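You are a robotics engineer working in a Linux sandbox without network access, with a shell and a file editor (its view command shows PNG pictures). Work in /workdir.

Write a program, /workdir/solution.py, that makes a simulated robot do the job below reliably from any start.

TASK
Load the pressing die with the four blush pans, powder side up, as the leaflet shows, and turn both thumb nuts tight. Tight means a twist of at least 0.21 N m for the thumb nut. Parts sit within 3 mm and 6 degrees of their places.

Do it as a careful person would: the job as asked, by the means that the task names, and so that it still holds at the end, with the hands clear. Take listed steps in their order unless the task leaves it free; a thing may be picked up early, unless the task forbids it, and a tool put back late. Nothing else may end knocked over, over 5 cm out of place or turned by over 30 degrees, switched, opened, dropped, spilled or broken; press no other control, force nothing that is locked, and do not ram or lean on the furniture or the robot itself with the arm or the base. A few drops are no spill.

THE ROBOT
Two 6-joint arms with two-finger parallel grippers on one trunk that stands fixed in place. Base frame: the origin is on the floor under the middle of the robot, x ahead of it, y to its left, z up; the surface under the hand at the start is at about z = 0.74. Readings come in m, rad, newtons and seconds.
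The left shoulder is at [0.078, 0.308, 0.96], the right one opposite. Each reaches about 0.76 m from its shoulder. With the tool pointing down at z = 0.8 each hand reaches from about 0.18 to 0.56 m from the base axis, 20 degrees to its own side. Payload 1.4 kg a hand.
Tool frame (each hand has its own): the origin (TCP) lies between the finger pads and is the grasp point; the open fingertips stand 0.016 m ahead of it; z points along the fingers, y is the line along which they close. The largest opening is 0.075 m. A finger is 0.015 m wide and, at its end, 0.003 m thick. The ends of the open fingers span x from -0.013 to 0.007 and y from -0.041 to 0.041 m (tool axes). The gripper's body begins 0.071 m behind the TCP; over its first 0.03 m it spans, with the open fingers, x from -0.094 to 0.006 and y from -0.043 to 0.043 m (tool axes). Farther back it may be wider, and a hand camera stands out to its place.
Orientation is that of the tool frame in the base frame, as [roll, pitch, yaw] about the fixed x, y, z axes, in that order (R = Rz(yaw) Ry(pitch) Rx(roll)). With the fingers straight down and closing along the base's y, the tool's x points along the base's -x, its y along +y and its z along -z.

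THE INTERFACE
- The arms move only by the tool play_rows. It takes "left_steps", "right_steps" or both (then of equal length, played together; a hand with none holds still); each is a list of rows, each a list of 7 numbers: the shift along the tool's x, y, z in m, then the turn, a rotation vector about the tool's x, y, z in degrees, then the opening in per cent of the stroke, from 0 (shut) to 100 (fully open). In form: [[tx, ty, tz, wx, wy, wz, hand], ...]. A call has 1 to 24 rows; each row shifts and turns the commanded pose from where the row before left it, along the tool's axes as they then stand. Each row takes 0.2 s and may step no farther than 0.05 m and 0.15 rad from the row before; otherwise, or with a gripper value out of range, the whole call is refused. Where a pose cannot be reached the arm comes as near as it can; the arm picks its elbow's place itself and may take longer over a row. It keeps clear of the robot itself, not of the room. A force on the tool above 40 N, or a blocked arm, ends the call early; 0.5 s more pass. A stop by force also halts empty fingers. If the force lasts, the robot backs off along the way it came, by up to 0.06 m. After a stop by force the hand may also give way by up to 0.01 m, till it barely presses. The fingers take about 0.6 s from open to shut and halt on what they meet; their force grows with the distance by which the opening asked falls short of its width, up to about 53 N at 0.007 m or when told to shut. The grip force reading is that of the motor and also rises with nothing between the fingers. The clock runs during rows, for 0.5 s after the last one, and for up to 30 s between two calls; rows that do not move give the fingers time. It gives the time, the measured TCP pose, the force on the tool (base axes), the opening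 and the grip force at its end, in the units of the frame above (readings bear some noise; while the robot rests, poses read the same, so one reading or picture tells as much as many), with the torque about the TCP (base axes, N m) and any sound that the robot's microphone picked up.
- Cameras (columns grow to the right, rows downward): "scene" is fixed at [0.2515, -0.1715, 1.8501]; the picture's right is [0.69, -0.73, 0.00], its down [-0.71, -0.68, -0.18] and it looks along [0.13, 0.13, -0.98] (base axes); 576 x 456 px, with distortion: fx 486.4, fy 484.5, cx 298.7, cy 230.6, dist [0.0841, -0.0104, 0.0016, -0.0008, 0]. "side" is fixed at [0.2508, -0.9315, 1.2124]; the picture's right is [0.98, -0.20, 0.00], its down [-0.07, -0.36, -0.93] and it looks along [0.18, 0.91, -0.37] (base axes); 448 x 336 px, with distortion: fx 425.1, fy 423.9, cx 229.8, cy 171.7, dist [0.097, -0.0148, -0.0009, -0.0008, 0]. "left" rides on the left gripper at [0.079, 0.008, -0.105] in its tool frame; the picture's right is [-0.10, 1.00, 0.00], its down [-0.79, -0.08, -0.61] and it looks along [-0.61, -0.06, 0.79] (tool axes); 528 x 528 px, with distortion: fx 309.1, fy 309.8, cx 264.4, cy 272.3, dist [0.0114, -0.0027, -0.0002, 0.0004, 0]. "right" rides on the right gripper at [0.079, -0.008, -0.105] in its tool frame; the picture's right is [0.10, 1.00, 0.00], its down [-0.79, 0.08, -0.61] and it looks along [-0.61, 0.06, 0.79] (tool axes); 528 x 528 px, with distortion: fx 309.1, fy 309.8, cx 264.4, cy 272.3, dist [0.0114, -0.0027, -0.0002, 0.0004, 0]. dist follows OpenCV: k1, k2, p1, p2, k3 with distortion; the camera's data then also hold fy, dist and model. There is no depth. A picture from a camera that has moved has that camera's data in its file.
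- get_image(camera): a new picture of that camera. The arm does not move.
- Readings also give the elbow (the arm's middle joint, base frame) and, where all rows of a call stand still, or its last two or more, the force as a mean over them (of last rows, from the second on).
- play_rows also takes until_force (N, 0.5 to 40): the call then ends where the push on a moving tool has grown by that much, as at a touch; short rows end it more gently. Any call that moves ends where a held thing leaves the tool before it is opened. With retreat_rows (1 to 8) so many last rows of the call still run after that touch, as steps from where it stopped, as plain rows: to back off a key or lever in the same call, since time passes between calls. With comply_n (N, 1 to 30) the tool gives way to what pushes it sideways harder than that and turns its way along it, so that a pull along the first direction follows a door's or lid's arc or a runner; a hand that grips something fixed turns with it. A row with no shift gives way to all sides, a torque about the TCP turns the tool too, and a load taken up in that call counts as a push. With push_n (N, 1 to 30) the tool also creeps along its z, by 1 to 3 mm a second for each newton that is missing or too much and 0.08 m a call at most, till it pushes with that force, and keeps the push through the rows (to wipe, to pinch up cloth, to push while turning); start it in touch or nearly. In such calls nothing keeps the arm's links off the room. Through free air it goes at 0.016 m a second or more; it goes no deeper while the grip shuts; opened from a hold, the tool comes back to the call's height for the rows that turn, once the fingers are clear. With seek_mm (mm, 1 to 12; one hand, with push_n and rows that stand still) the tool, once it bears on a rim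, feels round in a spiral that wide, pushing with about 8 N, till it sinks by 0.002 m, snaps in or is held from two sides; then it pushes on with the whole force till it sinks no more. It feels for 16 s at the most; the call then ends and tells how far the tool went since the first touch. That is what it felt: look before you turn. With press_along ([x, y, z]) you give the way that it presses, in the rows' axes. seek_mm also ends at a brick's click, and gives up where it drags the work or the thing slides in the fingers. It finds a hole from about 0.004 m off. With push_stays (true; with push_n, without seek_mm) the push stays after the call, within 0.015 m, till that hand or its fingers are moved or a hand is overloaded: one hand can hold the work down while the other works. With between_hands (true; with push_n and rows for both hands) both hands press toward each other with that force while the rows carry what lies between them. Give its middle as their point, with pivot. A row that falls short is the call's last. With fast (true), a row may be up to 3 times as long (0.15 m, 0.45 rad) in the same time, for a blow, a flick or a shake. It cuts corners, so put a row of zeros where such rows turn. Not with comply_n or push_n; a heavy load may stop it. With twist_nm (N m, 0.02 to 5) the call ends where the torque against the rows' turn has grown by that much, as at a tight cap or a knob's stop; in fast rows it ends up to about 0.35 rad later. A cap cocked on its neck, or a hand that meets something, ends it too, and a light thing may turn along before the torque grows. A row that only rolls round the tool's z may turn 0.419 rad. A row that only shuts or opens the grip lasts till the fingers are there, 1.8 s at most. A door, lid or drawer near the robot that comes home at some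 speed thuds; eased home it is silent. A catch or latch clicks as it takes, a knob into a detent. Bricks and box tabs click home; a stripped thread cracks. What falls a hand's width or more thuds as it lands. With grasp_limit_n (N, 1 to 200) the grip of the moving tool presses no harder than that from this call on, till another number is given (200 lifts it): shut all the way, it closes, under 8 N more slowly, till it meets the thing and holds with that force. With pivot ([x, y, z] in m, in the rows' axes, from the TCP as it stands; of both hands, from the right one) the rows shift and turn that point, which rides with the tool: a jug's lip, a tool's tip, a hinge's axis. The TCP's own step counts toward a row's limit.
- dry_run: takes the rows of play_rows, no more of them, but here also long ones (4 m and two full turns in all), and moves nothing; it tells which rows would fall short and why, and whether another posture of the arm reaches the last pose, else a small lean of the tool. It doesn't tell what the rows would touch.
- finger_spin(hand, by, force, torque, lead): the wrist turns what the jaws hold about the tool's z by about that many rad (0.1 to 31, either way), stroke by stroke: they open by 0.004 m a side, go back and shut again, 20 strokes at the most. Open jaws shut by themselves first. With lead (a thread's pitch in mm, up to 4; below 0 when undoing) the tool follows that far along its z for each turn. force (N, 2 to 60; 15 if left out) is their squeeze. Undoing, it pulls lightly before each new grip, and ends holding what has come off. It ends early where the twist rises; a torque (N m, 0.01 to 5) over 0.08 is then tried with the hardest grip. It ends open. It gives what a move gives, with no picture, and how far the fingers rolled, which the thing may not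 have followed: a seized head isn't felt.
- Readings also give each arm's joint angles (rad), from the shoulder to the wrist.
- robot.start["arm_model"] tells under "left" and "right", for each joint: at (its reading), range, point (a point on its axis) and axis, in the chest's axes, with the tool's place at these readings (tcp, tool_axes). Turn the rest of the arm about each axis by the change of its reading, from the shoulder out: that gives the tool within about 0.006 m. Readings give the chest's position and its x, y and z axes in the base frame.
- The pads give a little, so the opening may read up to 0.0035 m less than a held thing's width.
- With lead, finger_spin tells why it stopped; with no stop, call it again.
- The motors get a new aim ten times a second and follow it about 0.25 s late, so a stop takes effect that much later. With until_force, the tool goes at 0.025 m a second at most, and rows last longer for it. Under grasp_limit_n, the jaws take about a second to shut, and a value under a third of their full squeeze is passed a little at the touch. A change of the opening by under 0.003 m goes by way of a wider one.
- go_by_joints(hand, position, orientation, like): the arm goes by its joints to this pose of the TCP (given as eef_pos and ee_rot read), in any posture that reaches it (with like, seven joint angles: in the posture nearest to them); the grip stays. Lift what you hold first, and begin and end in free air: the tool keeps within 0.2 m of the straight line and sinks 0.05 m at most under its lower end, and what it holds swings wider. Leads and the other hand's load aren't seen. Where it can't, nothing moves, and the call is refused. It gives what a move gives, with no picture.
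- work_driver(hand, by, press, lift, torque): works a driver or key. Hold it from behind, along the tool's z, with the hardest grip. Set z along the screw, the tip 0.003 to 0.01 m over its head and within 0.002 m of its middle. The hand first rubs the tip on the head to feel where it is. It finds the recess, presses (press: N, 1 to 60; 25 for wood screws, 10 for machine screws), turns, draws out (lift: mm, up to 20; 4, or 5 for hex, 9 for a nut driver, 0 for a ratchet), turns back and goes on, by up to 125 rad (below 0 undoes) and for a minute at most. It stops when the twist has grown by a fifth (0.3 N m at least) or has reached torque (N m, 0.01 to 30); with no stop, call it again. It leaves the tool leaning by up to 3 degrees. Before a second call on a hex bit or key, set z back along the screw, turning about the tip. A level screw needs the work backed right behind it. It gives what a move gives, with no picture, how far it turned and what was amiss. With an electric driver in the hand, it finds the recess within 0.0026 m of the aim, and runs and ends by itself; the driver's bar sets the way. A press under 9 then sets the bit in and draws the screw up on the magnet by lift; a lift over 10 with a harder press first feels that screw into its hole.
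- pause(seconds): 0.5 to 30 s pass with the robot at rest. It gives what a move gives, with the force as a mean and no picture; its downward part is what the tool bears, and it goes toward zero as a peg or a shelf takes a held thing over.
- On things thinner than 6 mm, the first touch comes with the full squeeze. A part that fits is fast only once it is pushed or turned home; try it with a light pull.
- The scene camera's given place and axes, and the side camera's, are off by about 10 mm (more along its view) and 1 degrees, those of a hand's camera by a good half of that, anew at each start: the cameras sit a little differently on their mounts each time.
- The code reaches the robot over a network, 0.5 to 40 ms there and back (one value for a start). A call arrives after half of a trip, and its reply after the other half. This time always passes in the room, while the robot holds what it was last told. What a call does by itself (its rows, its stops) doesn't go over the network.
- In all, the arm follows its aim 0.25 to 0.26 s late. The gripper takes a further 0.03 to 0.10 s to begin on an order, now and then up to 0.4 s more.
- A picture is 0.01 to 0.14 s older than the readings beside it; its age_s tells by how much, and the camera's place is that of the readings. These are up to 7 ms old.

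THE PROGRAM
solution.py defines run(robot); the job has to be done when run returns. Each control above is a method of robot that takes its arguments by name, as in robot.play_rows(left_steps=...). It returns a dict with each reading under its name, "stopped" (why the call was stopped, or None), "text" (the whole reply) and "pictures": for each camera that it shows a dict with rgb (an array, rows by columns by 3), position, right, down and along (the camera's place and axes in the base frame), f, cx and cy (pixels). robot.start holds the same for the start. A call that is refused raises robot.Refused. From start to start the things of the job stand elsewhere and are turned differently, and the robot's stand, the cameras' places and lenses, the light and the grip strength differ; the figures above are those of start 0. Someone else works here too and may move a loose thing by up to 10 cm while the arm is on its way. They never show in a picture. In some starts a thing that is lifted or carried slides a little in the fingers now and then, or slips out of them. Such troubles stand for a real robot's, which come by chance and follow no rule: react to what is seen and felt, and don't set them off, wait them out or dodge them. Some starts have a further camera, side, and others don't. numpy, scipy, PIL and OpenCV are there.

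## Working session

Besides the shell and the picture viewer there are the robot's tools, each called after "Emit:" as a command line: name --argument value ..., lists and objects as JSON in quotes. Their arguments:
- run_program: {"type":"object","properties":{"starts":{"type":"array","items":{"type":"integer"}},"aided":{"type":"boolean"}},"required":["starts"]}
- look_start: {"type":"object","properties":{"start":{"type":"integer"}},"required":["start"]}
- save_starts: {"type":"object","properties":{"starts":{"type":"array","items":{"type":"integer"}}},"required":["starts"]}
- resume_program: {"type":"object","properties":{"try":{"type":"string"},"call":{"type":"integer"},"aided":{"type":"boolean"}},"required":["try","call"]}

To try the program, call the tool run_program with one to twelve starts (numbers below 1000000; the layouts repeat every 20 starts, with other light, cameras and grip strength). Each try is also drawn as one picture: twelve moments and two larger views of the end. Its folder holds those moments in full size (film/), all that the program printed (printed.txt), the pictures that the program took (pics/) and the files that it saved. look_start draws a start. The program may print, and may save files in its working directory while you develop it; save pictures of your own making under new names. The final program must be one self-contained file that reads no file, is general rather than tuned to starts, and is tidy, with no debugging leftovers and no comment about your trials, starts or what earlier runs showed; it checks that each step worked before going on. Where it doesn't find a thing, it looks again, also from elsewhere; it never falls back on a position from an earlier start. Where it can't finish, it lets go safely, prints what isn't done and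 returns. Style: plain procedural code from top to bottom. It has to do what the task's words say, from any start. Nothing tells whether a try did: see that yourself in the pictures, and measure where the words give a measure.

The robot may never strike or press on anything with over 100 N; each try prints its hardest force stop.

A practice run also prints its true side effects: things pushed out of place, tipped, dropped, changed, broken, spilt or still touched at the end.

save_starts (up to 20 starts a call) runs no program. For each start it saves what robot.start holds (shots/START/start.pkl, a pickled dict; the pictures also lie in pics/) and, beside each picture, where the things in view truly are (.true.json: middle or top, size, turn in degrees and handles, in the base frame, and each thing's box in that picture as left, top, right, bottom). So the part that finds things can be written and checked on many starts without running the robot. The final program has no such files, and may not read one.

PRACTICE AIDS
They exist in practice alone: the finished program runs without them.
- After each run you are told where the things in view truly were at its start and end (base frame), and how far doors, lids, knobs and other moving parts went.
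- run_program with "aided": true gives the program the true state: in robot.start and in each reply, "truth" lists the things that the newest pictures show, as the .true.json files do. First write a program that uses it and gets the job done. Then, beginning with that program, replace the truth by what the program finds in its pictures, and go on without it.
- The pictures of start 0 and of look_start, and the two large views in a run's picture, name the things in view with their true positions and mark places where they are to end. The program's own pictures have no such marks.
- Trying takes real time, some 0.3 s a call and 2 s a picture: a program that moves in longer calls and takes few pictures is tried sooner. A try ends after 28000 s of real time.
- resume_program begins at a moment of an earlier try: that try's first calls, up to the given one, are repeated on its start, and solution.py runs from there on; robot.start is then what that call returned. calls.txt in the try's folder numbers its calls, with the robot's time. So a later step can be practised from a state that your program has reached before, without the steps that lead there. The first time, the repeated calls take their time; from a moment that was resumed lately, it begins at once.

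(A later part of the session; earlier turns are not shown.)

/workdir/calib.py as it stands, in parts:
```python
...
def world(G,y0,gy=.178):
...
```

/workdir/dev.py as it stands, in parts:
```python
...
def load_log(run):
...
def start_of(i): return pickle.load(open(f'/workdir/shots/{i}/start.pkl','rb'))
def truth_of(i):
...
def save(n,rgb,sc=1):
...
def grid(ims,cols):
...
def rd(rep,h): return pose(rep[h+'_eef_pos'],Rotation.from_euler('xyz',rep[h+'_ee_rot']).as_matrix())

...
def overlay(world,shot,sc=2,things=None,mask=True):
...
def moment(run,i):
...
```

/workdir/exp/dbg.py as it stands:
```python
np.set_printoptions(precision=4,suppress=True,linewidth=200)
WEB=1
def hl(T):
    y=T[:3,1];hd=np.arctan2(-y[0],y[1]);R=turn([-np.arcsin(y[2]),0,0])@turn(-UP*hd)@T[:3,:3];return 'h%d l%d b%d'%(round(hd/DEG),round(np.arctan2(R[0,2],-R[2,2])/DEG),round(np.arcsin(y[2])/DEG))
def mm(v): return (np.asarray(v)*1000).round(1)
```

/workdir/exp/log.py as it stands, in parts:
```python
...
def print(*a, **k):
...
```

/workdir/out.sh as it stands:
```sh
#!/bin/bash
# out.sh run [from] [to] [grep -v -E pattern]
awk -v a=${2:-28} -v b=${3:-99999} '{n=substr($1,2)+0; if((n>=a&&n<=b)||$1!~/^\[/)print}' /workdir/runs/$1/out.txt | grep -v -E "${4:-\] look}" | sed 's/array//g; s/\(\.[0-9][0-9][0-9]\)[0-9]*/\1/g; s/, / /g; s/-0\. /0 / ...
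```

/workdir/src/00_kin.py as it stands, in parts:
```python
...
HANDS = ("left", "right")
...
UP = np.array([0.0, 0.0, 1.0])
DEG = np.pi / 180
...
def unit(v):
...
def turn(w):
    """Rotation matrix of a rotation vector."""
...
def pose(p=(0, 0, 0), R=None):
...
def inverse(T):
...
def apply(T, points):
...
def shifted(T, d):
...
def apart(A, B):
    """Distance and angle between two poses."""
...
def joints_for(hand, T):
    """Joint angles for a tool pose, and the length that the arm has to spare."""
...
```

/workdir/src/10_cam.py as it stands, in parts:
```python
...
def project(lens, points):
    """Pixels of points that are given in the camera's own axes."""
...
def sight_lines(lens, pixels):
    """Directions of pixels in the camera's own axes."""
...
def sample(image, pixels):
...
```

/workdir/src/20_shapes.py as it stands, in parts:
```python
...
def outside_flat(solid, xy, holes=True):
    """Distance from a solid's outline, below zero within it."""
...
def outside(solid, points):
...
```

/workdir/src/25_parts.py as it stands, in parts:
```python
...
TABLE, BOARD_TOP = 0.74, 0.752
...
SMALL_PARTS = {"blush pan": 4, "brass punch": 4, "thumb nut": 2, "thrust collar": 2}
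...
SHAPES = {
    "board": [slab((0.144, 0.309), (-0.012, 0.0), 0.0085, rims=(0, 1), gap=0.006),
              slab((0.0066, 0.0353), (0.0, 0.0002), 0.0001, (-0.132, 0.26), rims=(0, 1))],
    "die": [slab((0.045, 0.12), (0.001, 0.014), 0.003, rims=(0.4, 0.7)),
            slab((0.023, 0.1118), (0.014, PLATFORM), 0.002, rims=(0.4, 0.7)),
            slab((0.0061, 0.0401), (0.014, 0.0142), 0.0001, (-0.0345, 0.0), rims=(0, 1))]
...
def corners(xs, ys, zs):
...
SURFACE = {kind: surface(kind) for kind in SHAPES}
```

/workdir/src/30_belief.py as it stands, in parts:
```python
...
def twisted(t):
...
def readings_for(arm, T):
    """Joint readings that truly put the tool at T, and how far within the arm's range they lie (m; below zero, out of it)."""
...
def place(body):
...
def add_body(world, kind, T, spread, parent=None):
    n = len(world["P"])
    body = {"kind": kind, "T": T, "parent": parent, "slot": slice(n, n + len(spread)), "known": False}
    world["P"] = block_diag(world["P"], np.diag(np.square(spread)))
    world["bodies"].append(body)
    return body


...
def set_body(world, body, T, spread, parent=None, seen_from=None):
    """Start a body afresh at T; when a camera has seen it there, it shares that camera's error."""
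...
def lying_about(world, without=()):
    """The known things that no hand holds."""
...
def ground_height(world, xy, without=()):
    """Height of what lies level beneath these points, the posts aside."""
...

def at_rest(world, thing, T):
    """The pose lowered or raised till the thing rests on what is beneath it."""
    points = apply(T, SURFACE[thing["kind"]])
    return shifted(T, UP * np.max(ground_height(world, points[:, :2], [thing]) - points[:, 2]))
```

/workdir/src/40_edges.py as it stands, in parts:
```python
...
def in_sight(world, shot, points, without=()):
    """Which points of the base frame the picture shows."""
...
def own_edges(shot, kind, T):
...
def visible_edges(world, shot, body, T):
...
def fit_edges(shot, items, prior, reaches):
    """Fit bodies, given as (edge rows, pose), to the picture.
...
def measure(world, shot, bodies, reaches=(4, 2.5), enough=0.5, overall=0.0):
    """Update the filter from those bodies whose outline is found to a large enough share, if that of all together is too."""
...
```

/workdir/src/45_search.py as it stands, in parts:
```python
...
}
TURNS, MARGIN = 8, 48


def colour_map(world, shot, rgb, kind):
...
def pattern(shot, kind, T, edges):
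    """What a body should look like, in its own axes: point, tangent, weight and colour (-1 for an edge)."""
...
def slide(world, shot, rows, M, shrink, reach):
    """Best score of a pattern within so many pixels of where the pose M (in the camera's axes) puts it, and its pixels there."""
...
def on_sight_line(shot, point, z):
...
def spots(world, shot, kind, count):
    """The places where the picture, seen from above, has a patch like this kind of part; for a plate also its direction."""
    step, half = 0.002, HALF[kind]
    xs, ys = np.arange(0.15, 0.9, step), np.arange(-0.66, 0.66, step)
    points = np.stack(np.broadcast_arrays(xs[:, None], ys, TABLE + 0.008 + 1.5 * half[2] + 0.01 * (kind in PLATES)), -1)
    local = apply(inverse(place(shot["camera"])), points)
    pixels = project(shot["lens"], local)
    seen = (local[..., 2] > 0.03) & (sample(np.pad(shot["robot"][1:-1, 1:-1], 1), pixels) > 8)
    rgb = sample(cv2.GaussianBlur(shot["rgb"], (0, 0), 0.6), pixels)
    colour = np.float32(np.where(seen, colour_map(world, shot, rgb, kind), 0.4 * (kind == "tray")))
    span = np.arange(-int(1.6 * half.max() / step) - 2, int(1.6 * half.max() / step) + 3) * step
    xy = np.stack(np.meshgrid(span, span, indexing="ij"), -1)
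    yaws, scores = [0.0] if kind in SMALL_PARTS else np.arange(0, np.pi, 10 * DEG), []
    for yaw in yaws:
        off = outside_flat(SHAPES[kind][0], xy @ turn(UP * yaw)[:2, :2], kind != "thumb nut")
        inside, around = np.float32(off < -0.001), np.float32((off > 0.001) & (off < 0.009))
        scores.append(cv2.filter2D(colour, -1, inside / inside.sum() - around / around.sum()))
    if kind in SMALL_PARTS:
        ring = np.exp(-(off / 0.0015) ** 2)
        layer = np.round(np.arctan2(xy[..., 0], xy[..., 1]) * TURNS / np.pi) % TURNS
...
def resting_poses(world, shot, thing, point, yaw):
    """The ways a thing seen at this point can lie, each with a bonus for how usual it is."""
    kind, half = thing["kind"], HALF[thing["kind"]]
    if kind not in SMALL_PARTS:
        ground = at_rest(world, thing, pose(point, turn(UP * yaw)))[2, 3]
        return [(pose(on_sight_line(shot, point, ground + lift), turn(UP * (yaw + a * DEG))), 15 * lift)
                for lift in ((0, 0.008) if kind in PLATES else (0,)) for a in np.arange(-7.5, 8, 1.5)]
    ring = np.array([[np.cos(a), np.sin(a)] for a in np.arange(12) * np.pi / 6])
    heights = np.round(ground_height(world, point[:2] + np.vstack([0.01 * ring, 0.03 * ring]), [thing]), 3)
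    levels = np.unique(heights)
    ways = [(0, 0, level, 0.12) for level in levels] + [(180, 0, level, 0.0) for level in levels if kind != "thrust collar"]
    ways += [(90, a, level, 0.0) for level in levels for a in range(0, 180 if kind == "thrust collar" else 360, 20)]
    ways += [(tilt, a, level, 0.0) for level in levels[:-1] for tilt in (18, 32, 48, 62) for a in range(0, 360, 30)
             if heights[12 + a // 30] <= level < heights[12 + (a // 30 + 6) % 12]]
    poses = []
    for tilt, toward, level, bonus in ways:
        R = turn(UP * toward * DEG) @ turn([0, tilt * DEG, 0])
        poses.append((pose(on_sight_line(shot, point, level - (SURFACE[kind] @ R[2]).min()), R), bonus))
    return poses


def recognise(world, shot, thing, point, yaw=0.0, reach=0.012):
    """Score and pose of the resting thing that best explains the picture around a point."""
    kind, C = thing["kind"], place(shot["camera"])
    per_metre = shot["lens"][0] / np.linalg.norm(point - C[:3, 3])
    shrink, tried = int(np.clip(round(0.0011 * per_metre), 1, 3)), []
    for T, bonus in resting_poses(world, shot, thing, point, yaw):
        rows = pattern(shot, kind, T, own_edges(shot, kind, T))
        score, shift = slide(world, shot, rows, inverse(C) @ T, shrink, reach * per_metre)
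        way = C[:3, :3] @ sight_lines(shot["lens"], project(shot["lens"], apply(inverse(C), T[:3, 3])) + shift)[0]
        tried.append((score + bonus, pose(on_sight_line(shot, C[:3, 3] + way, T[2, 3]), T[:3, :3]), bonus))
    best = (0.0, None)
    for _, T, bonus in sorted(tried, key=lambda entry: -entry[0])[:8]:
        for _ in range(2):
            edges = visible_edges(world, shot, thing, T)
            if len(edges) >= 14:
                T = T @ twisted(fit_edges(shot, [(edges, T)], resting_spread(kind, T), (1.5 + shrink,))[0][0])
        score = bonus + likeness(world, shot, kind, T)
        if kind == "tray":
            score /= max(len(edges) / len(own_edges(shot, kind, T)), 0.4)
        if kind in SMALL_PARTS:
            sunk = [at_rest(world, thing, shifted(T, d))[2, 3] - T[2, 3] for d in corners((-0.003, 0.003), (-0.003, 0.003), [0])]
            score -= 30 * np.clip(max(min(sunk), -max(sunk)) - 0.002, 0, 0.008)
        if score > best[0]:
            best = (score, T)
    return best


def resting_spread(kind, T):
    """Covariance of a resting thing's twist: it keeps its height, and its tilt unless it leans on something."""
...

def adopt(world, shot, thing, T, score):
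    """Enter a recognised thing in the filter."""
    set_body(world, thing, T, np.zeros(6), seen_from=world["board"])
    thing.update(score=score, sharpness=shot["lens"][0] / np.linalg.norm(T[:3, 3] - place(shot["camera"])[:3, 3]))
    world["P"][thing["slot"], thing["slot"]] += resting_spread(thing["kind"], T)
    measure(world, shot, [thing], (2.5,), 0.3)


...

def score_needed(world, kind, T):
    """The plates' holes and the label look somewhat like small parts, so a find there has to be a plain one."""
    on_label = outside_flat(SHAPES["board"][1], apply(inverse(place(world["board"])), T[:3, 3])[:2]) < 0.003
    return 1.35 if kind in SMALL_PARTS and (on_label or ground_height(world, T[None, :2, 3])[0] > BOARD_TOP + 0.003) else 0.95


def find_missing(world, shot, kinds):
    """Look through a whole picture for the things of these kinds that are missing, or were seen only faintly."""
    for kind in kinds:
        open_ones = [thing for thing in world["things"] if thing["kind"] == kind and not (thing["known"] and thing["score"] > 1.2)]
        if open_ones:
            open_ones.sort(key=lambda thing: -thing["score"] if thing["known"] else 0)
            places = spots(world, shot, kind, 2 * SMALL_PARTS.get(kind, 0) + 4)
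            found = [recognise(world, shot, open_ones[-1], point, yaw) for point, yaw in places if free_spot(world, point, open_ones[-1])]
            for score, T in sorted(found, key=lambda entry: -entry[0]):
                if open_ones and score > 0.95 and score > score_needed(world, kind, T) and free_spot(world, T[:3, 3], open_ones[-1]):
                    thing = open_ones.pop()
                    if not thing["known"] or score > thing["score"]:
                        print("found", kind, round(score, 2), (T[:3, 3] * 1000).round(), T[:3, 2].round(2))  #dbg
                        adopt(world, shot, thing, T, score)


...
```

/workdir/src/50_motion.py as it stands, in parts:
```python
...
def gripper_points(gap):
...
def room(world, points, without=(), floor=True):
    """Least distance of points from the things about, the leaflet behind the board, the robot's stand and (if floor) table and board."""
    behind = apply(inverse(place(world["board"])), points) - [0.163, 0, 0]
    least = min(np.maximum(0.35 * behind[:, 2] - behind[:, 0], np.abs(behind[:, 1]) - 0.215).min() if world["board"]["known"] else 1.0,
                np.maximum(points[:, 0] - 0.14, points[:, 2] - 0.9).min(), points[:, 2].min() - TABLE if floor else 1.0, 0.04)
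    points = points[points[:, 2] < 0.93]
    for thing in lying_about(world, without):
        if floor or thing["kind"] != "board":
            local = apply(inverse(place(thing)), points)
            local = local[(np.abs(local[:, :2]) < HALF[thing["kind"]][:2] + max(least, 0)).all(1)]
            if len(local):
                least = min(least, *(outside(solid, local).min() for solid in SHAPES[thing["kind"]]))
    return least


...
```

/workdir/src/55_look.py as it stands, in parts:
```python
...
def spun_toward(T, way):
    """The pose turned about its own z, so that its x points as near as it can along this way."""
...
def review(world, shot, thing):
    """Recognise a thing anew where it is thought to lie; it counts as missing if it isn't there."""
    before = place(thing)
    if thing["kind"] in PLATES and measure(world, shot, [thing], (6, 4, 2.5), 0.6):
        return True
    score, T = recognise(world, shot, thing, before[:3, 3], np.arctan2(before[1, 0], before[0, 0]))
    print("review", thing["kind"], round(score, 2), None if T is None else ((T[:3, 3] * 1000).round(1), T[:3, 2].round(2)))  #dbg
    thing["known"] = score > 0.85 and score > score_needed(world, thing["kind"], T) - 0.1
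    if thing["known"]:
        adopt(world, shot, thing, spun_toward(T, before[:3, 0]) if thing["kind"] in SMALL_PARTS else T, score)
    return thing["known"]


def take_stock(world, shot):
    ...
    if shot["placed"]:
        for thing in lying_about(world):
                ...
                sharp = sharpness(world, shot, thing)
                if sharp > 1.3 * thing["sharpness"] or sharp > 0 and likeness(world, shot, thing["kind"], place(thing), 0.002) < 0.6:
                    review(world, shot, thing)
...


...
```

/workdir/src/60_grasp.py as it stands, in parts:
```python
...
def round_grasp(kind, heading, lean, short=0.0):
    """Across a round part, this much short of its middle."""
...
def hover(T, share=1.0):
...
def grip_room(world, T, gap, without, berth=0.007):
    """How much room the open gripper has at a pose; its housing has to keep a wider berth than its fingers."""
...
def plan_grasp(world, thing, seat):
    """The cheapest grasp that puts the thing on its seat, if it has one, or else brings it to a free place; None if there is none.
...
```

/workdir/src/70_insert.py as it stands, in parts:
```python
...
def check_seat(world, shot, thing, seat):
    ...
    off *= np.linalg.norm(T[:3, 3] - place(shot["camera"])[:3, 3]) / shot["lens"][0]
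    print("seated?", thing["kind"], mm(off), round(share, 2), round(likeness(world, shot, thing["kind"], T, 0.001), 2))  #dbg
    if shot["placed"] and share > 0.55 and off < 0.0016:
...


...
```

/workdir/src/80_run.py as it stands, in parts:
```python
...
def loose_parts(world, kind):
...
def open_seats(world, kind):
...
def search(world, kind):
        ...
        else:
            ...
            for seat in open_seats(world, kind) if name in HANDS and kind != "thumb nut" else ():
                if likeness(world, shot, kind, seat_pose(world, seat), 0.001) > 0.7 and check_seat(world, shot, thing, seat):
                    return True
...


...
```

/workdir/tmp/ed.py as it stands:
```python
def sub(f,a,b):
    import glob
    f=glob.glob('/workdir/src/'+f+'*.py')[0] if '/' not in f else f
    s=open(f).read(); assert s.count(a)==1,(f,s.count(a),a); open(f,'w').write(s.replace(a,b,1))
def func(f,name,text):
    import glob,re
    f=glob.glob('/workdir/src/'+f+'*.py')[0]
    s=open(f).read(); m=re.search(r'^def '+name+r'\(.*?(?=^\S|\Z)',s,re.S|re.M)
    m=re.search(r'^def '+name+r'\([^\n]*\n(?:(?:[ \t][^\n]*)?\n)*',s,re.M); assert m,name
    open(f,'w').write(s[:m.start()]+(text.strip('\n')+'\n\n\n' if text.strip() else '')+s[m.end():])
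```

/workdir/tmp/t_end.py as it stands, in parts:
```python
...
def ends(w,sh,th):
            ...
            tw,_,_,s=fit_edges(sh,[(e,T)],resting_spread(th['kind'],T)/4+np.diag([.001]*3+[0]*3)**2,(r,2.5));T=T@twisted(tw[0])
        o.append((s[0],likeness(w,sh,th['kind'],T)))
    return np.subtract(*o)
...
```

```bash
cd /workdir && cat > tmp/t_far2.py <<'E'
exec(open('/workdir/dev.py').read())
w,sh=moment('025_start46',116);th=loose_parts(w,'blush pan')[0];T=place(th)
print(T[:3,3],place(w['board'])[:3,3],[(t['kind'],place(t)[:3,3].round(3)) for t in lying_about(w)])
for l in (44,48,50):
    P=pose(T[:3,3])@round_grasp('blush pan',3*DEG,l*DEG)
    pts=apply(P,gripper_points(.045))
    print(l,'floor',mm(pts[:,2].min()-TABLE), gripper_points(.045)[np.argmin(pts[:,2])])
    for t in lying_about(w):
        d=np.min([outside(s,apply(inverse(place(t)),pts)) for s in SHAPES[t['kind']]],0)
        if d.min()<0.01: print('  ',t['kind'],mm(d.min()),mm(gripper_points(.045)[np.argmin(d)]))
    behind = apply(inverse(place(w["board"])), pts) - [0.163, 0, 0]
    print('  leaflet',mm(np.maximum(0.35 * behind[:, 2] - behind[:, 0], np.abs(behind[:, 1]) - 0.215).min()))
for t in truth_of(6): print(t['name'],t['centre'],t.get('size'),t.get('turn'),t.get('tilt'))
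E
OMP_NUM_THREADS=1 python3 tmp/t_far2.py
```

```text
[ 0.7514 -0.2652  0.745 ] [ 0.5511 -0.0085  0.752 ] [('board', array([ 0.551, -0.008,  0.752])), ('die', array([ 0.547, -0.009,  0.752])), ('nest plate', array([ 0.547, -0.009,  0.777])), ('guide plate', array([0.552, 0.17 , 0.767])), ('pressure bar', array([ 0.653, -0.009,  0.765])), ('tray', array([ 0.487, -0.477,  0.757])), ('blush pan', array([0.547, 0.054, 0.779])), ('blush pan', array([ 0.751, -0.265,  0.745])), ('blush pan', array([0.547, 0.012, 0.779])), ('brass punch', array([ 0.544, -0.31 ,  0.765])), ('brass punch', array([0.44 , 0.008, 0.765])), ('brass punch', array([ 0.656, -0.293,  0.765])), ('brass punch', array([ 0.499, -0.243,  0.764])), ('thumb nut', array([ 0.393, -0.335,  0.749])), ('thumb nut', array([ 0.375, -0.153,  0.75 ])), ('thrust collar', array([0.364, 0.151, 0.745])), ('thrust collar', array([ 0.369, -0.014,  0.745]))]
44 floor 4.0 [0.0051 0.0225 0.0166]
   blush pan 6.5 [ 0.5 22.5 13.7]
  leaflet -6.6
48 floor 4.0 [0.0051 0.0225 0.0166]
   board 6.6 [ 89.7  21.  -99.2]
   blush pan 6.5 [  5.1 -22.5  16.6]
  leaflet -5.3
50 floor 4.0 [0.0051 0.0225 0.0166]
   board 1.6 [ 89.7  21.  -99.2]
   blush pan 6.5 [  5.1 -22.5  16.6]
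  leaflet -2.4
nest plate [0.55, 0.252, 0.763] [0.224, 0.05, 0.006] None 0
guide plate [0.55, 0.168, 0.767] [0.224, 0.05, 0.014] None 0
pressure bar [0.65, -0.01, 0.766] [0.224, 0.03, 0.012] None 0
blush pan [0.447, -0.055, 0.757] [0.032, 0.032, 0.01] None 0
brass punch [0.437, 0.007, 0.765] [0.033, 0.033, 0.026] None 0
blush pan [0.75, -0.266, 0.745] [0.032, 0.032, 0.01] None 0
brass punch [0.542, -0.31, 0.765] [0.033, 0.033, 0.026] None 0
blush pan [0.441, -0.203, 0.757] [0.032, 0.032, 0.01] None 0
brass punch [0.495, -0.243, 0.765] [0.033, 0.033, 0.026] None 0
blush pan [0.481, -0.332, 0.751] [0.032, 0.032, 0.01] None 27
brass punch [0.653, -0.293, 0.765] [0.033, 0.033, 0.026] None 0
thrust collar [0.367, -0.015, 0.745] [0.02, 0.02, 0.01] None 0
thrust collar [0.362, 0.149, 0.745] [0.02, 0.02, 0.01] None 0
thumb nut [0.391, -0.335, 0.748] [0.03, 0.03, 0.017] None 0
thumb nut [0.374, -0.153, 0.748] [0.03, 0.03, 0.017] None 0
die base [0.545, -0.01, 0.797] [0.24, 0.09, 0.09] None 0
```

```bash
cd /workdir && ls shots/6/pics runs/025_start46 | head -30; python3 - <<'E'
exec(open('/workdir/dev.py').read())
a=start_of(6)['pictures']['scene']['rgb'];w,sh=moment('025_start46',116)
save('a',grid([cv2.resize(a,None,fx=1.5,fy=1.5),overlay(w,sh,1)[::-1,::-1]],2))
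E
```

```text
runs/025_start46:
calls.txt
film
film.png
log.pkl
out.txt
pics
printed.txt
solution.py

shots/6/pics:
000_left.json
000_left.png
000_left.true.json
000_right.json
000_right.png
000_right.true.json
000_scene.json
000_scene.png
000_scene.true.json
000_side.json
000_side.png
000_side.true.json
```

View /workdir/tmp/a.png

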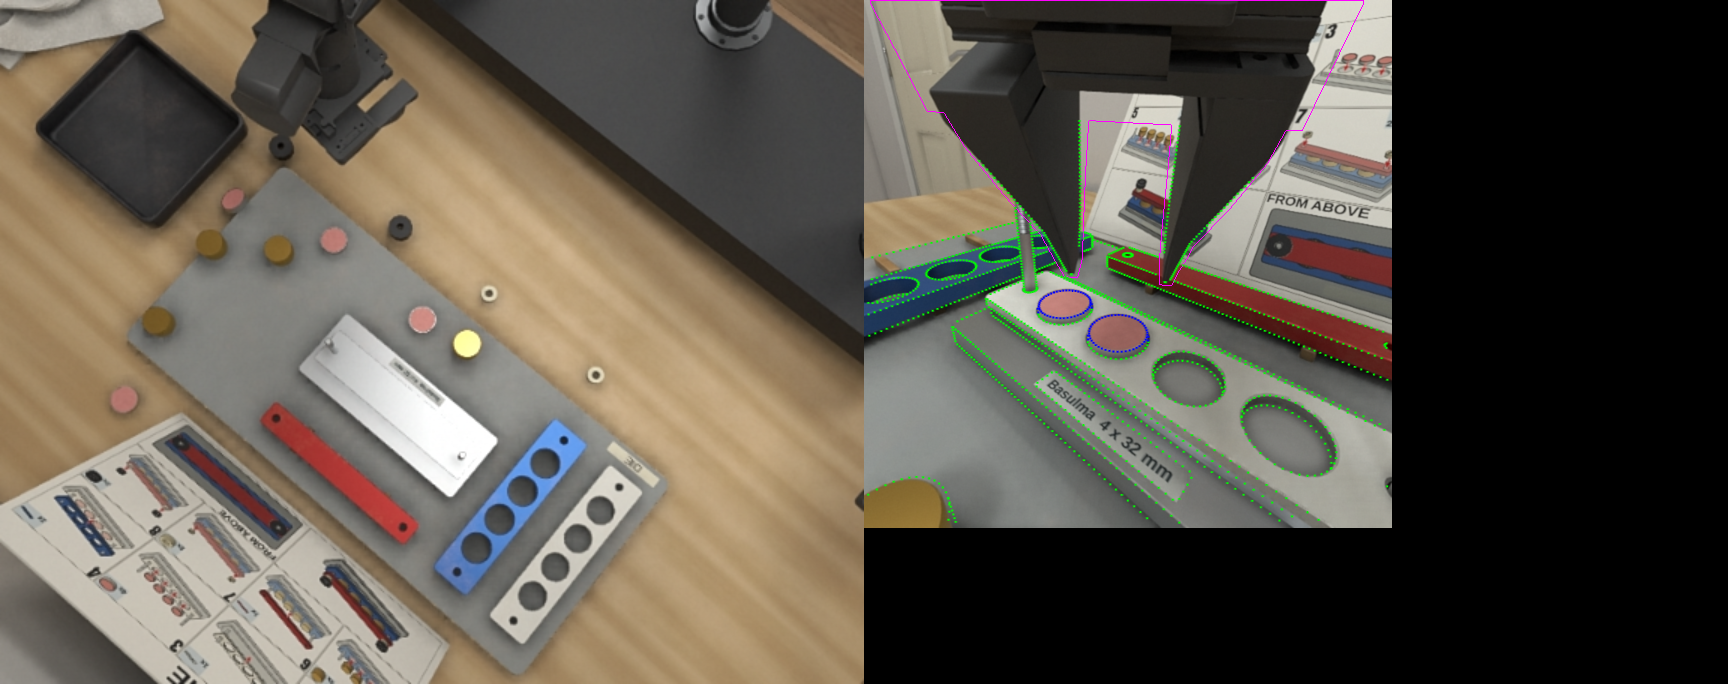

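```bash
cd /workdir && cat > tmp/t_leaf.py <<'E'
exec(open('/workdir/dev.py').read())
ims=[]
for run in ('025_start46','025_start45','025_start42','022_start44'):
    log,snaps=load_log(run)
    i=[k for k,(n,a,r) in enumerate(log) if n=='get_image' and a['camera']=='scene'][0]
    _,sh=moment(run,i); w,_=moment(run,40)
    C=place(w['cameras']['scene']);B=place(w['board'])
    xs,ys=np.arange(0.12,0.26,0.0005),np.arange(-0.3,0.3,0.0005)
    pts=apply(B,np.stack(np.broadcast_arrays(xs[:,None],ys,-0.012),-1))
    im=sample(sh['rgb'],project(sh['lens'],apply(inverse(C),pts))).astype('u1').copy()
    for y in (-.215,-.19,.19,.215): cv2.line(im,(int((y+.3)/.0005),60),(int((y+.3)/.0005),75),(255,0,0))
    cv2.line(im,(0,86),(100,86),(255,0,0))
    ims.append(im[:200])
save('a',grid(ims,1))
E
OMP_NUM_THREADS=1 python3 tmp/t_leaf.py
```

```text
(no output)
```

View /workdir/tmp/a.png

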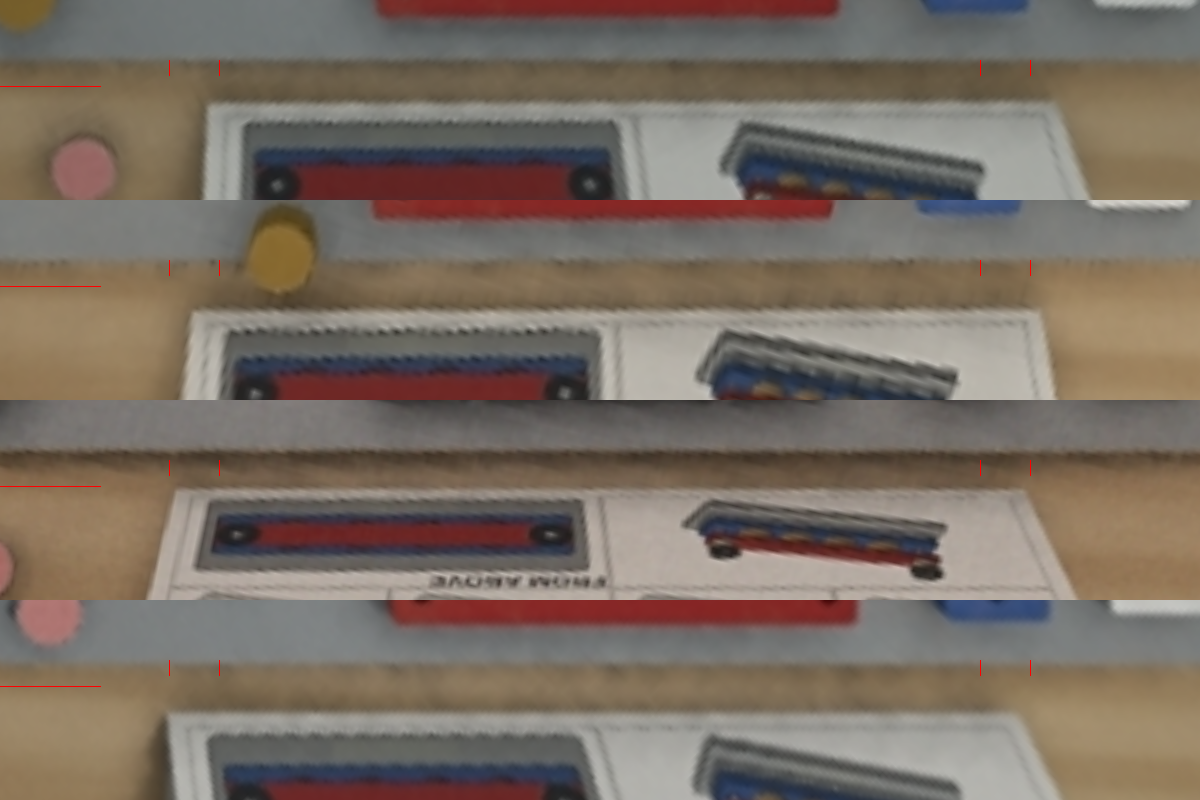

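```bash
cd /workdir && cat > tmp/t_leaf2.py <<'E'
exec(open('/workdir/dev.py').read())
obs={'025_start46':((208,102),(1056,102)),'025_start45':((193,111),(1040,110)),'025_start42':((176,89),(1027,89)),'022_start44':((167,113),(1020,112))}
rays=[[],[]]
for run,cs in obs.items():
    w,_=moment(run,40);B=place(w['board']);c=apply(inverse(B),place(w['cameras']['scene'])[:3,3]);print(run,c)
    for k,(u,v) in enumerate(cs):
        p=np.array([.12+v*.0005,-.3+u*.0005,-.012]);rays[k].append((p,unit(c-p)))
for r in rays:
    A=sum(np.eye(3)-np.outer(d,d) for p,d in r);b=sum((np.eye(3)-np.outer(d,d))@p for p,d in r);x=np.linalg.solve(A,b);print(mm(x),[mm(np.linalg.norm(np.cross(x-p,d))) for p,d in r])
E
OMP_NUM_THREADS=1 python3 tmp/t_leaf2.py; python3 ev.py 025_start46 100 200 | cut -c1-1500
```

```text
025_start46 [-0.3055 -0.1411  1.1023]
025_start45 [-0.4683 -0.0266  1.4227]
025_start42 [ 0.1934 -0.065   1.0356]
022_start44 [-0.3537 -0.3359  0.9608]
[ 168.3 -206.5   -1.4] [np.float64(11.1), np.float64(4.9), np.float64(5.3), np.float64(11.6)]
[168.5 215.1  -3.1] [np.float64(9.7), np.float64(3.9), np.float64(5.4), np.float64(9.9)]
025_start46 ok; 165 Not done: 2 x pan not in place; 1 x guide not in place; 4 x punc
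```

```bash
cd /workdir && python3 - <<'E'
exec(open('tmp/ed.py').read())
sub('50','''    behind = apply(inverse(place(world["board"])), points) - [0.163, 0, 0]
    least = min(np.maximum(0.35 * behind[:, 2] - behind[:, 0], np.abs(behind[:, 1]) - 0.215).min() if world["board"]["known"] else 1.0,
                np.maximum(points[:, 0] - 0.14, points[:, 2] - 0.9).min(), points[:, 2].min() - TABLE if floor else 1.0, 0.04)
''','''    least = min(before_leaflet(world, points).min() if world["board"]["known"] else 1.0,
                np.maximum(points[:, 0] - 0.14, points[:, 2] - 0.9).min(), points[:, 2].min() - TABLE if floor else 1.0, 0.04)
''')
sub('30','def at_rest(','''def before_leaflet(world, points):
    """How far points lie before or beside the leaflet, which leans back behind the board."""
    x, y, z = np.moveaxis(apply(inverse(place(world["board"])), points), -1, 0)
    return np.maximum(0.163 + 0.35 * z - x, np.abs(y) - 0.2)


def at_rest(''')
E
OMP_NUM_THREADS=1 python3 tmp/t_g.py 025_start46:116:pan 025_start42:116:pan 025_start45:116:punch; grep -n "stopped" runs/025_start45/out.txt | head; ./out.sh 025_start45 250 330 'look' | grep -n -B6 -A6 stopped | cut -c1-170 | head -40
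```

```text
025_start46:116:pan [ 0.7514 -0.2652  0.745 ] None
025_start42:116:pan [ 0.75  -0.216] [ 0. -0.  1.] right h15 l52 b0 [-0.   0.   7.6] c5.5 spare 10.0 [] None 0.7s
025_start45:116:punch [ 0.697 -0.202] [ 0.2 -1.  -0. ] right h12 l39 b0 [0. 0. 0.] c10.6 spare 21.6 [] None 11.2s
025_start45:116:punch [ 0.679 -0.019] [-0.  0.  1.] right h30 l54 b0 [ 0.  -0.   7.6] c5.7 spare 38.0 [] None 1.1s
025_start45:116:punch [0.444 0.18 ] [0. 0. 1.] left h-15 l12 b0 [ 0.  -0.   5.8] c0.5 spare 141.2 [] h-54 l12 b0 0.4s
025_start45:116:punch [0.442 0.008] [ 0. -0.  1.] left h-32 l18 b0 [-0.   0.   6.4] c0.6 spare 87.3 [] h49 l18 b0 0.5s
259:[273] stopped stopped in row 3 (right hand): the force on the tool passed its limit at 40 N (the readings are from
260:[274] stopped stopped in row 7 (right hand): the force on the tool passed its limit at 40 N (the readings are from
575:[719] stopped stopped in row 22 (left hand): the torque grew by the amount asked; the commanded pose is now the me
577:[720] stopped stopped in row 3 (left hand): the torque grew by the amount asked; the commanded pose is now the mea
579:[721] stopped stopped in row 3 (left hand): the torque grew by the amount asked; the commanded pose is now the mea
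581:[722] stopped stopped in row 3 (left hand): the torque grew by the amount asked; the commanded pose is now the mea
583:[723] stopped stopped in row 3 (left hand): the torque grew by the amount asked; the commanded pose is now the mea
585:[724] stopped stopped in row 3 (left hand): the torque grew by the amount asked; the commanded pose is now the mea
587:[725] stopped stopped in row 3 (left hand): the torque grew by the amount asked; the commanded pose is now the mea
589:[726] stopped stopped in row 3 (left hand): the torque grew by the amount asked; the commanded pose is now the mea
10-[259] low 0 0 [.2 -.6 5.8] lag [.2 -.5 -.3] [2 -1 -1]
11-[260] low 0 0 [.4 -.8 2.4] lag [.4 -.7 .7] [1 0 -3]
12-[261] low 0 0 [.7 -1 .9] lag [.7 -1 1.9] [-1 1 -2]
13-[265] seated? brass punch .5 .88 .85
14-[265] pick brass punch right [.682 -.017 .765] h30 l44 b0 cost 3.4
15-[269] review brass punch 1.53 [683.1 -16  764.6] [0 0 1]
16:[273] stopped stopped in row 3 right hand: the force on the tool passed its limit at 40 N the readings are from
17:[274] stopped stopped in row 7 right hand: the force on the tool passed its limit at 40 N the readings are from
18-[276] gripped gap 32.1 of 33.0 off [.1 0 3.9] [1.22 .26 1.33]
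19-[279] load off 2.4 share .54 .549 [-.4 0 -.6 -1.1 -20.1 .6] gap 32.1
20-[281] load off .7 share .47 .626 [-3 3.7 4.4 -27.9 193 -31.3] gap 32.1
21-[283] load off 1.7 share .73 .568 [.3 .3 -.1 5.7 10.9 -7.3] gap 32.1
22-[283] line [-1.8 -2.2 7.8] .02
23-[285] load off .4 share .55 .522 [-.2 0 .1 -.7 1.1 1 ] gap 32.1
```

```bash
cd /workdir && cat > tmp/t_f.py <<'E'
exec(open('/workdir/dev.py').read())
log,snaps=load_log('025_start45')
for i in range(269,280):
    n,k,r=log[i]
    if 'clock' in r: print(i,n,len(k.get('right_steps',[])),r['right_eef_pos'],np.round(r['right_wrist_force']),np.round(r['right_joint angles'],2),r['right_finger_gap'],mm(joints_for('right',rd(r,'right'))[1]))
print(np.round(log[273][1]['right_steps'],4))
w,sh=moment('025_start45',272)
th=[t for t in loose_parts(w,'brass punch') if abs(place(t)[1,3]+.016)<.01][0]
g=plan_grasp(w,th,open_seats(w,'brass punch')[0]);P=place(th)@g['G'];print(hl(P),[mm(readings_for(w['right'],hover(P,s))[1]) for s in (0,.4,1)],mm(grip_room(w,P,.046,[th],0)),mm(grip_room(w,w['right']['T'],.046,[th],0)))
save('a',overlay(w,sh,1)[::-1,::-1])
E
OMP_NUM_THREADS=1 python3 tmp/t_f.py
```

```text
270 play_rows 5 [0.6705, -0.0125, 0.8129] [2. 2. 0.] [ 0.42  1.28  0.    0.65  0.36  1.48 -0.04] 0.0456 10.7
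272 play_rows 10 [0.6756, -0.0105, 0.7909] [-0. -1.  0.] [ 0.42  1.41  0.    0.48  0.42  1.47 -0.04] 0.0456 3.7
273 play_rows 3 [0.6736, -0.0117, 0.7878] [ 4.  2. -0.] [ 0.42  1.39  0.    0.52  0.41  1.48 -0.04] 0.0456 4.7
274 play_rows 8 [0.6773, -0.0098, 0.7934] [-4. -3. -1.] [ 0.42  1.41  0.    0.47  0.42  1.48 -0.04] 0.0456 3.6
275 play_rows 3 [0.677, -0.0099, 0.7988] [ 2.  1. -0.] [ 0.42  1.38  0.    0.51  0.4   1.48 -0.04] 0.0456 4.6
276 play_rows 4 [0.6759, -0.0099, 0.7991] [1. 1. 2.] [ 0.42  1.37  0.    0.53  0.39  1.48 -0.04] 0.0321 5.5
277 play_rows 3 [0.6721, -0.0118, 0.8055] [ 4.  2. -3.] [ 0.42  1.35  0.    0.53  0.43  1.48 -0.04] 0.0321 5.7
278 play_rows 7 [0.6603, -0.0187, 0.8365] [ 1.  2. -2.] [ 0.42  1.18  0.    0.77  0.36  1.48 -0.04] 0.0321 17.4
[[-0.0008  0.0002 -0.0005  0.0271 -0.0748  0.0079 60.9272]
 [-0.0008  0.0002 -0.0005  0.0279 -0.0834  0.007  60.9272]
 [-0.0008  0.0002 -0.0005  0.0279 -0.0834  0.007  60.9272]]
h20 l44 b0 [np.float64(-3.1), np.float64(2.0), np.float64(8.5)] 11.9 27.5
```

```bash
cd /workdir && cat > tmp/t_far2.py <<'E'
exec(open('/workdir/dev.py').read())
w,sh=moment('025_start46',116);th=loose_parts(w,'blush pan')[0];T=place(th)
others=[o for o in lying_about(w) if o['kind'] in SMALL_PARTS]
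for hd in (-15,0,15,30):
 for l in (46,48,49,50,52):
  for short,up in ((0,0),(.004,0),(.002,.002),(.004,.002)):
    P=pose(T[:3,3]+UP*up)@round_grasp('blush pan',hd*DEG,l*DEG,short)
    if hd==0 or (l,short,up)==(48,.004,0):print(hd,l,short,up,mm(readings_for(w['right'],P)[1]),mm(readings_for(w['right'],hover(P))[1]),mm(grip_room(w,P,.045,others,0)),readings_for(w['right'],P)[0][2].round(2))
print(w['right']['errors']*1000)
E
OMP_NUM_THREADS=1 python3 tmp/t_far2.py
```

```text
-15 48 0.004 0 -9.4 1.9 4.0 0.24
0 46 0 0 -12.8 -1.2 4.0 0.24
0 46 0.004 0 -8.8 2.8 4.0 0.24
0 46 0.002 0.002 -10.8 0.7 6.0 0.24
0 46 0.004 0.002 -8.8 2.7 6.0 0.24
0 48 0 0 -6.0 6.8 4.0 0.24
0 48 0.004 0 -4.8 10.8 4.0 0.38
0 48 0.002 0.002 -6.0 8.7 6.0 0.24
0 48 0.004 0.002 -4.8 10.7 6.0 0.38
0 49 0 0 -5.4 10.7 4.0 0.34
0 49 0.004 0 -1.4 14.7 4.0 0.51
0 49 0.002 0.002 -3.3 12.6 6.0 0.44
0 49 0.004 0.002 -1.3 14.6 6.0 0.51
0 50 0 0 -2.1 14.5 1.6 0.49
0 50 0.004 0 1.9 18.5 1.6 0.59
0 50 0.002 0.002 0.0 16.4 3.6 0.55
0 50 0.004 0.002 2.0 18.4 3.6 0.59
0 52 0 0 4.4 21.9 -3.4 0.64
0 52 0.004 0 8.4 25.9 -3.4 0.71
0 52 0.002 0.002 6.5 23.9 -1.4 0.68
0 52 0.004 0.002 8.5 25.9 -1.4 0.72
15 48 0.004 0 -6.0 6.7 4.0 0.24
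30 48 0.004 0 -19.7 -7.2 4.0 0.24
[ -1.4768   6.4671  -5.9452 -24.1602  -9.1564  84.3928   0.       0.6338   0.8804   5.9647  17.94    15.009   -5.4061  -3.6065   2.6075  -3.3504 -11.2654  -0.3323   0.6932   1.4351   0.4444  -2.3975
   5.05    -0.9135]
```

```bash
cd /workdir && ls -l --time-style=full-iso runs/02[2-5]*/solution.py runs/02[2-5]*/film.png runs/019*/film.png runs/018*/film.png | awk '{print $7,$9}' | cut -c1-8,19-; for r in 025_start45 025_start47; do grep -c get_image runs/$r/calls.txt; tail -1 runs/$r/calls.txt | cut -c1-100; cat runs/$r/printed.txt | tail -2; done; df -h /workdir | tail -1
```

```text
00:00:00 runs/018_start10/film.png
00:00:00 runs/019_start30/film.png
00:00:00 runs/019_start41/film.png
00:00:00 runs/019_start44/film.png
00:00:00 runs/019_start49/film.png
00:00:00 runs/022_start42/film.png
20:02:28 runs/022_start42/solution.py
00:00:00 runs/022_start44/film.png
20:02:26 runs/022_start44/solution.py
00:00:00 runs/022_start47/film.png
20:02:25 runs/022_start47/solution.py
00:00:00 runs/023_start42/film.png
20:50:23 runs/023_start42/solution.py
00:00:00 runs/024_start42/film.png
20:52:59 runs/024_start42/solution.py
00:00:00 runs/025_start42/film.png
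20:56:59 runs/025_start42/solution.py
00:00:00 runs/025_start45/film.png
20:57:01 runs/025_start45/solution.py
00:00:00 runs/025_start46/film.png
20:56:58 runs/025_start46/solution.py
00:00:00 runs/025_start47/film.png
20:57:03 runs/025_start47/solution.py
212
1031 1582.4 s play_rows
[1031] The die is loaded; the nuts held 0.55 and 0.40 N m. cpu 123
213
1050 1600.9 s play_rows
[1050] The die is loaded; the nuts held 0.41 and 0.51 N m. cpu 103
/dev/vda        252G  4.6G   77G   6% /
```

```bash
cd /workdir && cp -r src tmp/src_bak26 && python3 - <<'E'
exec(open('tmp/ed.py').read())
func('45','likeness','''
def likeness(world, shot, thing, T, reach=0.0):
    """Score of a thing at this pose, or within so many metres of it in the picture, from what isn't hidden of it."""
    M, rows = inverse(place(shot["camera"])) @ T, pattern(shot, thing["kind"], T, own_edges(shot, thing["kind"], T))
    seen = in_sight(world, shot, apply(T, rows[:, :3]), [thing, world["board"]])
    if seen.sum() < 14:
        return 0.0
    shown = max(np.average(seen, weights=np.abs(rows[:, 6])), 0.4) ** (1.0 if thing["kind"] == "tray" else 0.5)
    return slide(world, shot, rows[seen], M, 1, reach * shot["lens"][0] / np.linalg.norm(M[:3, 3]))[0] / shown
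''')
sub('45','''    seen = (local[..., 2] > 0.03) & (sample(np.pad(shot["robot"][1:-1, 1:-1], 1), pixels) > 8)
''','''    seen = (local[..., 2] > 0.03) & (sample(np.pad(shot["robot"][1:-1, 1:-1], 1), pixels) > 8)
    seen &= (np.linalg.norm(local, axis=-1) < 0.5) | (shot["name"] not in HANDS) | (kind not in SMALL_PARTS)
    for share in (0, 0.1, 0.25, 0.5):
        seen &= before_leaflet(world, points + share * (place(shot["camera"])[:3, 3] - points)) > 0
''')
sub('45','''    """The ways a thing seen at this point can lie, each with a bonus for how usual it is."""''','''    """The ways a thing seen at this point can lie."""''')
sub('45','''        return [(pose(on_sight_line(shot, point, ground + lift), turn(UP * (yaw + a * DEG))), 15 * lift)
''','''        return [pose(on_sight_line(shot, point, ground + lift), turn(UP * (yaw + a * DEG)))
''')
sub('45','''    ways = [(0, 0, level, 0.12) for level in levels] + [(180, 0, level, 0.0) for level in levels if kind != "thrust collar"]
    ways += [(90, a, level, 0.0) for''','''    ways = [(0, 0, level) for level in levels] + [(180, 0, level) for level in levels if kind != "thrust collar"]
    ways += [(90, a, level) for''')
sub('45','ways += [(tilt, a, level, 0.0) for','ways += [(tilt, a, level) for')
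sub('45','for tilt, toward, level, bonus in ways:','for tilt, toward, level in ways:')
sub('45','poses.append((pose(on_sight_line(shot, point, level - (SURFACE[kind] @ R[2]).min()), R), bonus))','poses.append(pose(on_sight_line(shot, point, level - (SURFACE[kind] @ R[2]).min()), R))')
func('45','recognise','''
def usualness(world, thing, T):
    """Bonus for a pose: plates mostly lie on their rails; small parts stand upright, or stay as they were seen, with the same end up."""
    if thing["kind"] not in SMALL_PARTS:
        return 0.12 * (T[2, 3] - at_rest(world, thing, T)[2, 3] > 0.004)
    alike = T[:3, 2] @ place(thing)[:3, 2] if thing["known"] and apart(T, place(thing))[0] < 0.012 else 0.0
    return 0.12 - thing["lead"] * (alike < 0) if abs(alike) > 0.9 else 0.12 * (T[2, 2] > 0.99)


def polish(world, shot, thing, T, reach):
    """Fit a resting pose to the picture; gives its score and the pose."""
    share = 0.0
    for _ in range(2):
        edges = visible_edges(world, shot, thing, T)
        if len(edges) >= 14:
            (twist,), _, _, (share,) = fit_edges(shot, [(edges, T)], resting_spread(thing["kind"], T), (reach,))
            T = T @ twisted(twist)
    score = likeness(world, shot, thing, T) + usualness(world, thing, T)
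    if thing["kind"] in SMALL_PARTS:
        sunk = [at_rest(world, thing, shifted(T, d))[2, 3] - T[2, 3] for d in corners((-0.003, 0.003), (-0.003, 0.003), [0])]
        score += 0.4 * (share - 0.75) - 30 * np.clip(max(min(sunk), -max(sunk)) - 0.002, 0, 0.008)
    return score, T


def recognise(world, shot, thing, point, yaw=0.0, expected=()):
    """Score and pose of the resting thing that best explains the picture around a point, and its lead over the other way up."""
    kind, C = thing["kind"], place(shot["camera"])
    per_metre = shot["lens"][0] / np.linalg.norm(point - C[:3, 3])
    shrink, tried = int(np.clip(round(0.0011 * per_metre), 1, 3)), []
    for T in resting_poses(world, shot, thing, point, yaw):
        rows = pattern(shot, kind, T, own_edges(shot, kind, T))
        score, shift = slide(world, shot, rows, inverse(C) @ T, shrink, 0.012 * per_metre)
        way = C[:3, :3] @ sight_lines(shot["lens"], project(shot["lens"], apply(inverse(C), T[:3, 3])) + shift)[0]
        T = pose(on_sight_line(shot, C[:3, 3] + way, T[2, 3]), T[:3, :3])
        tried.append((score + usualness(world, thing, T), T))
    poses = [T for _, T in sorted(tried, key=lambda entry: -entry[0])[:8]] + list(expected)
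    ends = [max((polish(world, shot, thing, T, 1.5 + shrink) for T in poses), key=lambda entry: entry[0])]
    if kind in SMALL_PARTS and kind != "thrust collar":
        ends.append(polish(world, shot, thing, ends[0][1] @ UPENDED, 1.5 + shrink))
    return *max(ends, key=lambda entry: entry[0]), min(abs(ends[0][0] - ends[-1][0]), 0.25)
''')
func('45','adopt','''
def adopt(world, shot, thing, score, T, lead):
    """Enter a recognised thing in the filter."""
    set_body(world, thing, T, np.zeros(6), seen_from=world["board"])
    sharp = shot["lens"][0] / np.linalg.norm(T[:3, 3] - place(shot["camera"])[:3, 3])
    thing.update(score=score, sharpness=sharp, lead=lead * min(sharp / 1200, 1))
    world["P"][thing["slot"], thing["slot"]] += resting_spread(thing["kind"], T)
    measure(world, shot, [thing], (2.5,), 0.3)
''')
sub('45','for score, T in sorted(found, key','for score, T, lead in sorted(found, key')
sub('45','adopt(world, shot, thing, T, score)\n\n\ndef find_board','adopt(world, shot, thing, score, T, lead)\n\n\ndef find_board')
func('45','score_needed','''
def score_needed(world, kind, T):
    """The plates' holes, the die and the label look somewhat like small parts, so a find there has to be a plain one."""
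    on_label = outside_flat(SHAPES["board"][1], apply(inverse(place(world["board"])), T[:3, 3])[:2]) < 0.003
    around = T[:2, 3] + corners((-0.006, 0.006), (-0.006, 0.006), [0])[:, :2]
    return 1.35 if kind in SMALL_PARTS and (on_label or ground_height(world, around).max() > BOARD_TOP + 0.003) else 0.95
''')
sub('45','TURNS, MARGIN = 8, 48\n','TURNS, MARGIN = 8, 48\nUPENDED = np.diag([1.0, -1.0, -1.0, 1.0])\n')
sub('55','score, T = recognise(world, shot, thing, before[:3, 3], np.arctan2(before[1, 0], before[0, 0]))','score, T, lead = recognise(world, shot, thing, before[:3, 3], np.arctan2(before[1, 0], before[0, 0]), [before])')
sub('55','None if T is None else ((T[:3, 3] * 1000).round(1), T[:3, 2].round(2)))','(T[:3, 3] * 1000).round(1), T[:3, 2].round(2), round(lead, 2))')
sub('55','adopt(world, shot, thing, spun_toward(T, before[:3, 0]) if thing["kind"] in SMALL_PARTS else T, score)','adopt(world, shot, thing, score, spun_toward(T, before[:3, 0]) if thing["kind"] in SMALL_PARTS else T, lead)')
sub('55','likeness(world, shot, thing["kind"], place(thing), 0.002)','likeness(world, shot, thing, place(thing), 0.002)')
sub('70','likeness(world, shot, thing["kind"], T, 0.001)','likeness(world, shot, thing, T, 0.001)')
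sub('80','likeness(world, shot, kind, seat_pose','likeness(world, shot, thing, seat_pose')
sub('30','"known": False}','"known": False, "lead": 0.0}')
E
grep -n "likeness\|adopt(" src/*.py | cut -c1-140; cat tmp/t_end.py; ls tmp/*.py
```

```text
src/45_search.py:96:def likeness(world, shot, thing, T, reach=0.0):
src/45_search.py:259:    score = likeness(world, shot, thing, T) + usualness(world, thing, T)
src/45_search.py:293:def adopt(world, shot, thing, score, T, lead):
src/45_search.py:328:                        adopt(world, shot, thing, score, T, lead)
src/55_look.py:75:        adopt(world, shot, thing, score, spun_toward(T, before[:3, 0]) if thing["kind"] in SMALL_PARTS else T, lead)
src/55_look.py:85:                if sharp > 1.3 * thing["sharpness"] or sharp > 0 and likeness(world, shot, thing, place(thing), 0.002) < 0
src/70_insert.py:101:    print("seated?", thing["kind"], mm(off), round(share, 2), round(likeness(world, shot, thing, T, 0.001), 2))  #dbg
src/80_run.py:40:                if likeness(world, shot, thing, seat_pose(world, seat), 0.001) > 0.7 and check_seat(world, shot, thing, sea
exec(open('/workdir/dev.py').read())
log,_=load_log('025_start45')
print([round(log[i][2]['right_joint angles'][3]-ELBOW_ZERO,3) for i in (270,272,273,274,275,276)])
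FL=pose(R=turn([np.pi,0,0]))
def ends(w,sh,th):
    o=[]
    for T in (place(th),place(th)@FL):
        for r in (5,2.5):
            e=visible_edges(w,sh,th,T)
            tw,_,_,s=fit_edges(sh,[(e,T)],resting_spread(th['kind'],T)/4+np.diag([.001]*3+[0]*3)**2,(r,2.5));T=T@twisted(tw[0])
        o.append((s[0],likeness(w,sh,th['kind'],T)))
    return np.subtract(*o)
up=[]
for run in sys.argv[1:]:
    log,snaps=load_log(run);ly=[]
    for i in sorted(snaps):
        if i>420: break
        w=pickle.loads(snaps[i])
        if i>28 and not any(t['kind']=='brass punch' and t['known'] and t['parent'] is None and min(apart(place(t),w[h]['T'])[0] for h in HANDS)<.08 for t in w['things']): continue
        w,sh=moment(run,i)
        for th in loose_parts(w,'brass punch'):
            s=sharpness(w,sh,th);T=place(th)
            if s>900:
                d=ends(w,sh,th);v=unit(apply(inverse(T),place(sh['camera'])[:3,3]))[2]
                if T[2,2]>.99: up.append((s,v,*d))
                else: ly.append('%d s%d v%.1f ax%s %.2f %.2f'%(i,s/100,v,''.join('+0-'[1-int(np.sign(round(a*1.3)))] for a in T[:3,2]),*d))
    print(run,'; '.join(ly[:24]))
up=np.array(up)
for a,b in((900,1300),(1300,1700),(1700,4000)):
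    u=up[(up[:,0]>a)&(up[:,0]<=b)];print(a,len(u),np.percentile(u[:,2],[0,5,50]).round(2),np.percentile(u[:,3],[0,5,50]).round(2))
tmp/col.py
tmp/col2.py
tmp/ed.py
tmp/g1.py
tmp/geo.py
tmp/reach.py
tmp/snap.py
tmp/t.py
tmp/t1.py
tmp/t2.py
tmp/t3.py
tmp/t4.py
tmp/t5.py
tmp/t6.py
tmp/t7.py
tmp/t_band.py
tmp/t_end.py
tmp/t_f.py
tmp/t_far.py
tmp/t_far2.py
tmp/t_g.py
tmp/t_leaf.py
tmp/t_leaf2.py
tmp/t_plan.py
tmp/t_scene.py
tmp/t_size.py
tmp/t_survey.py
tmp/t_true.py
```

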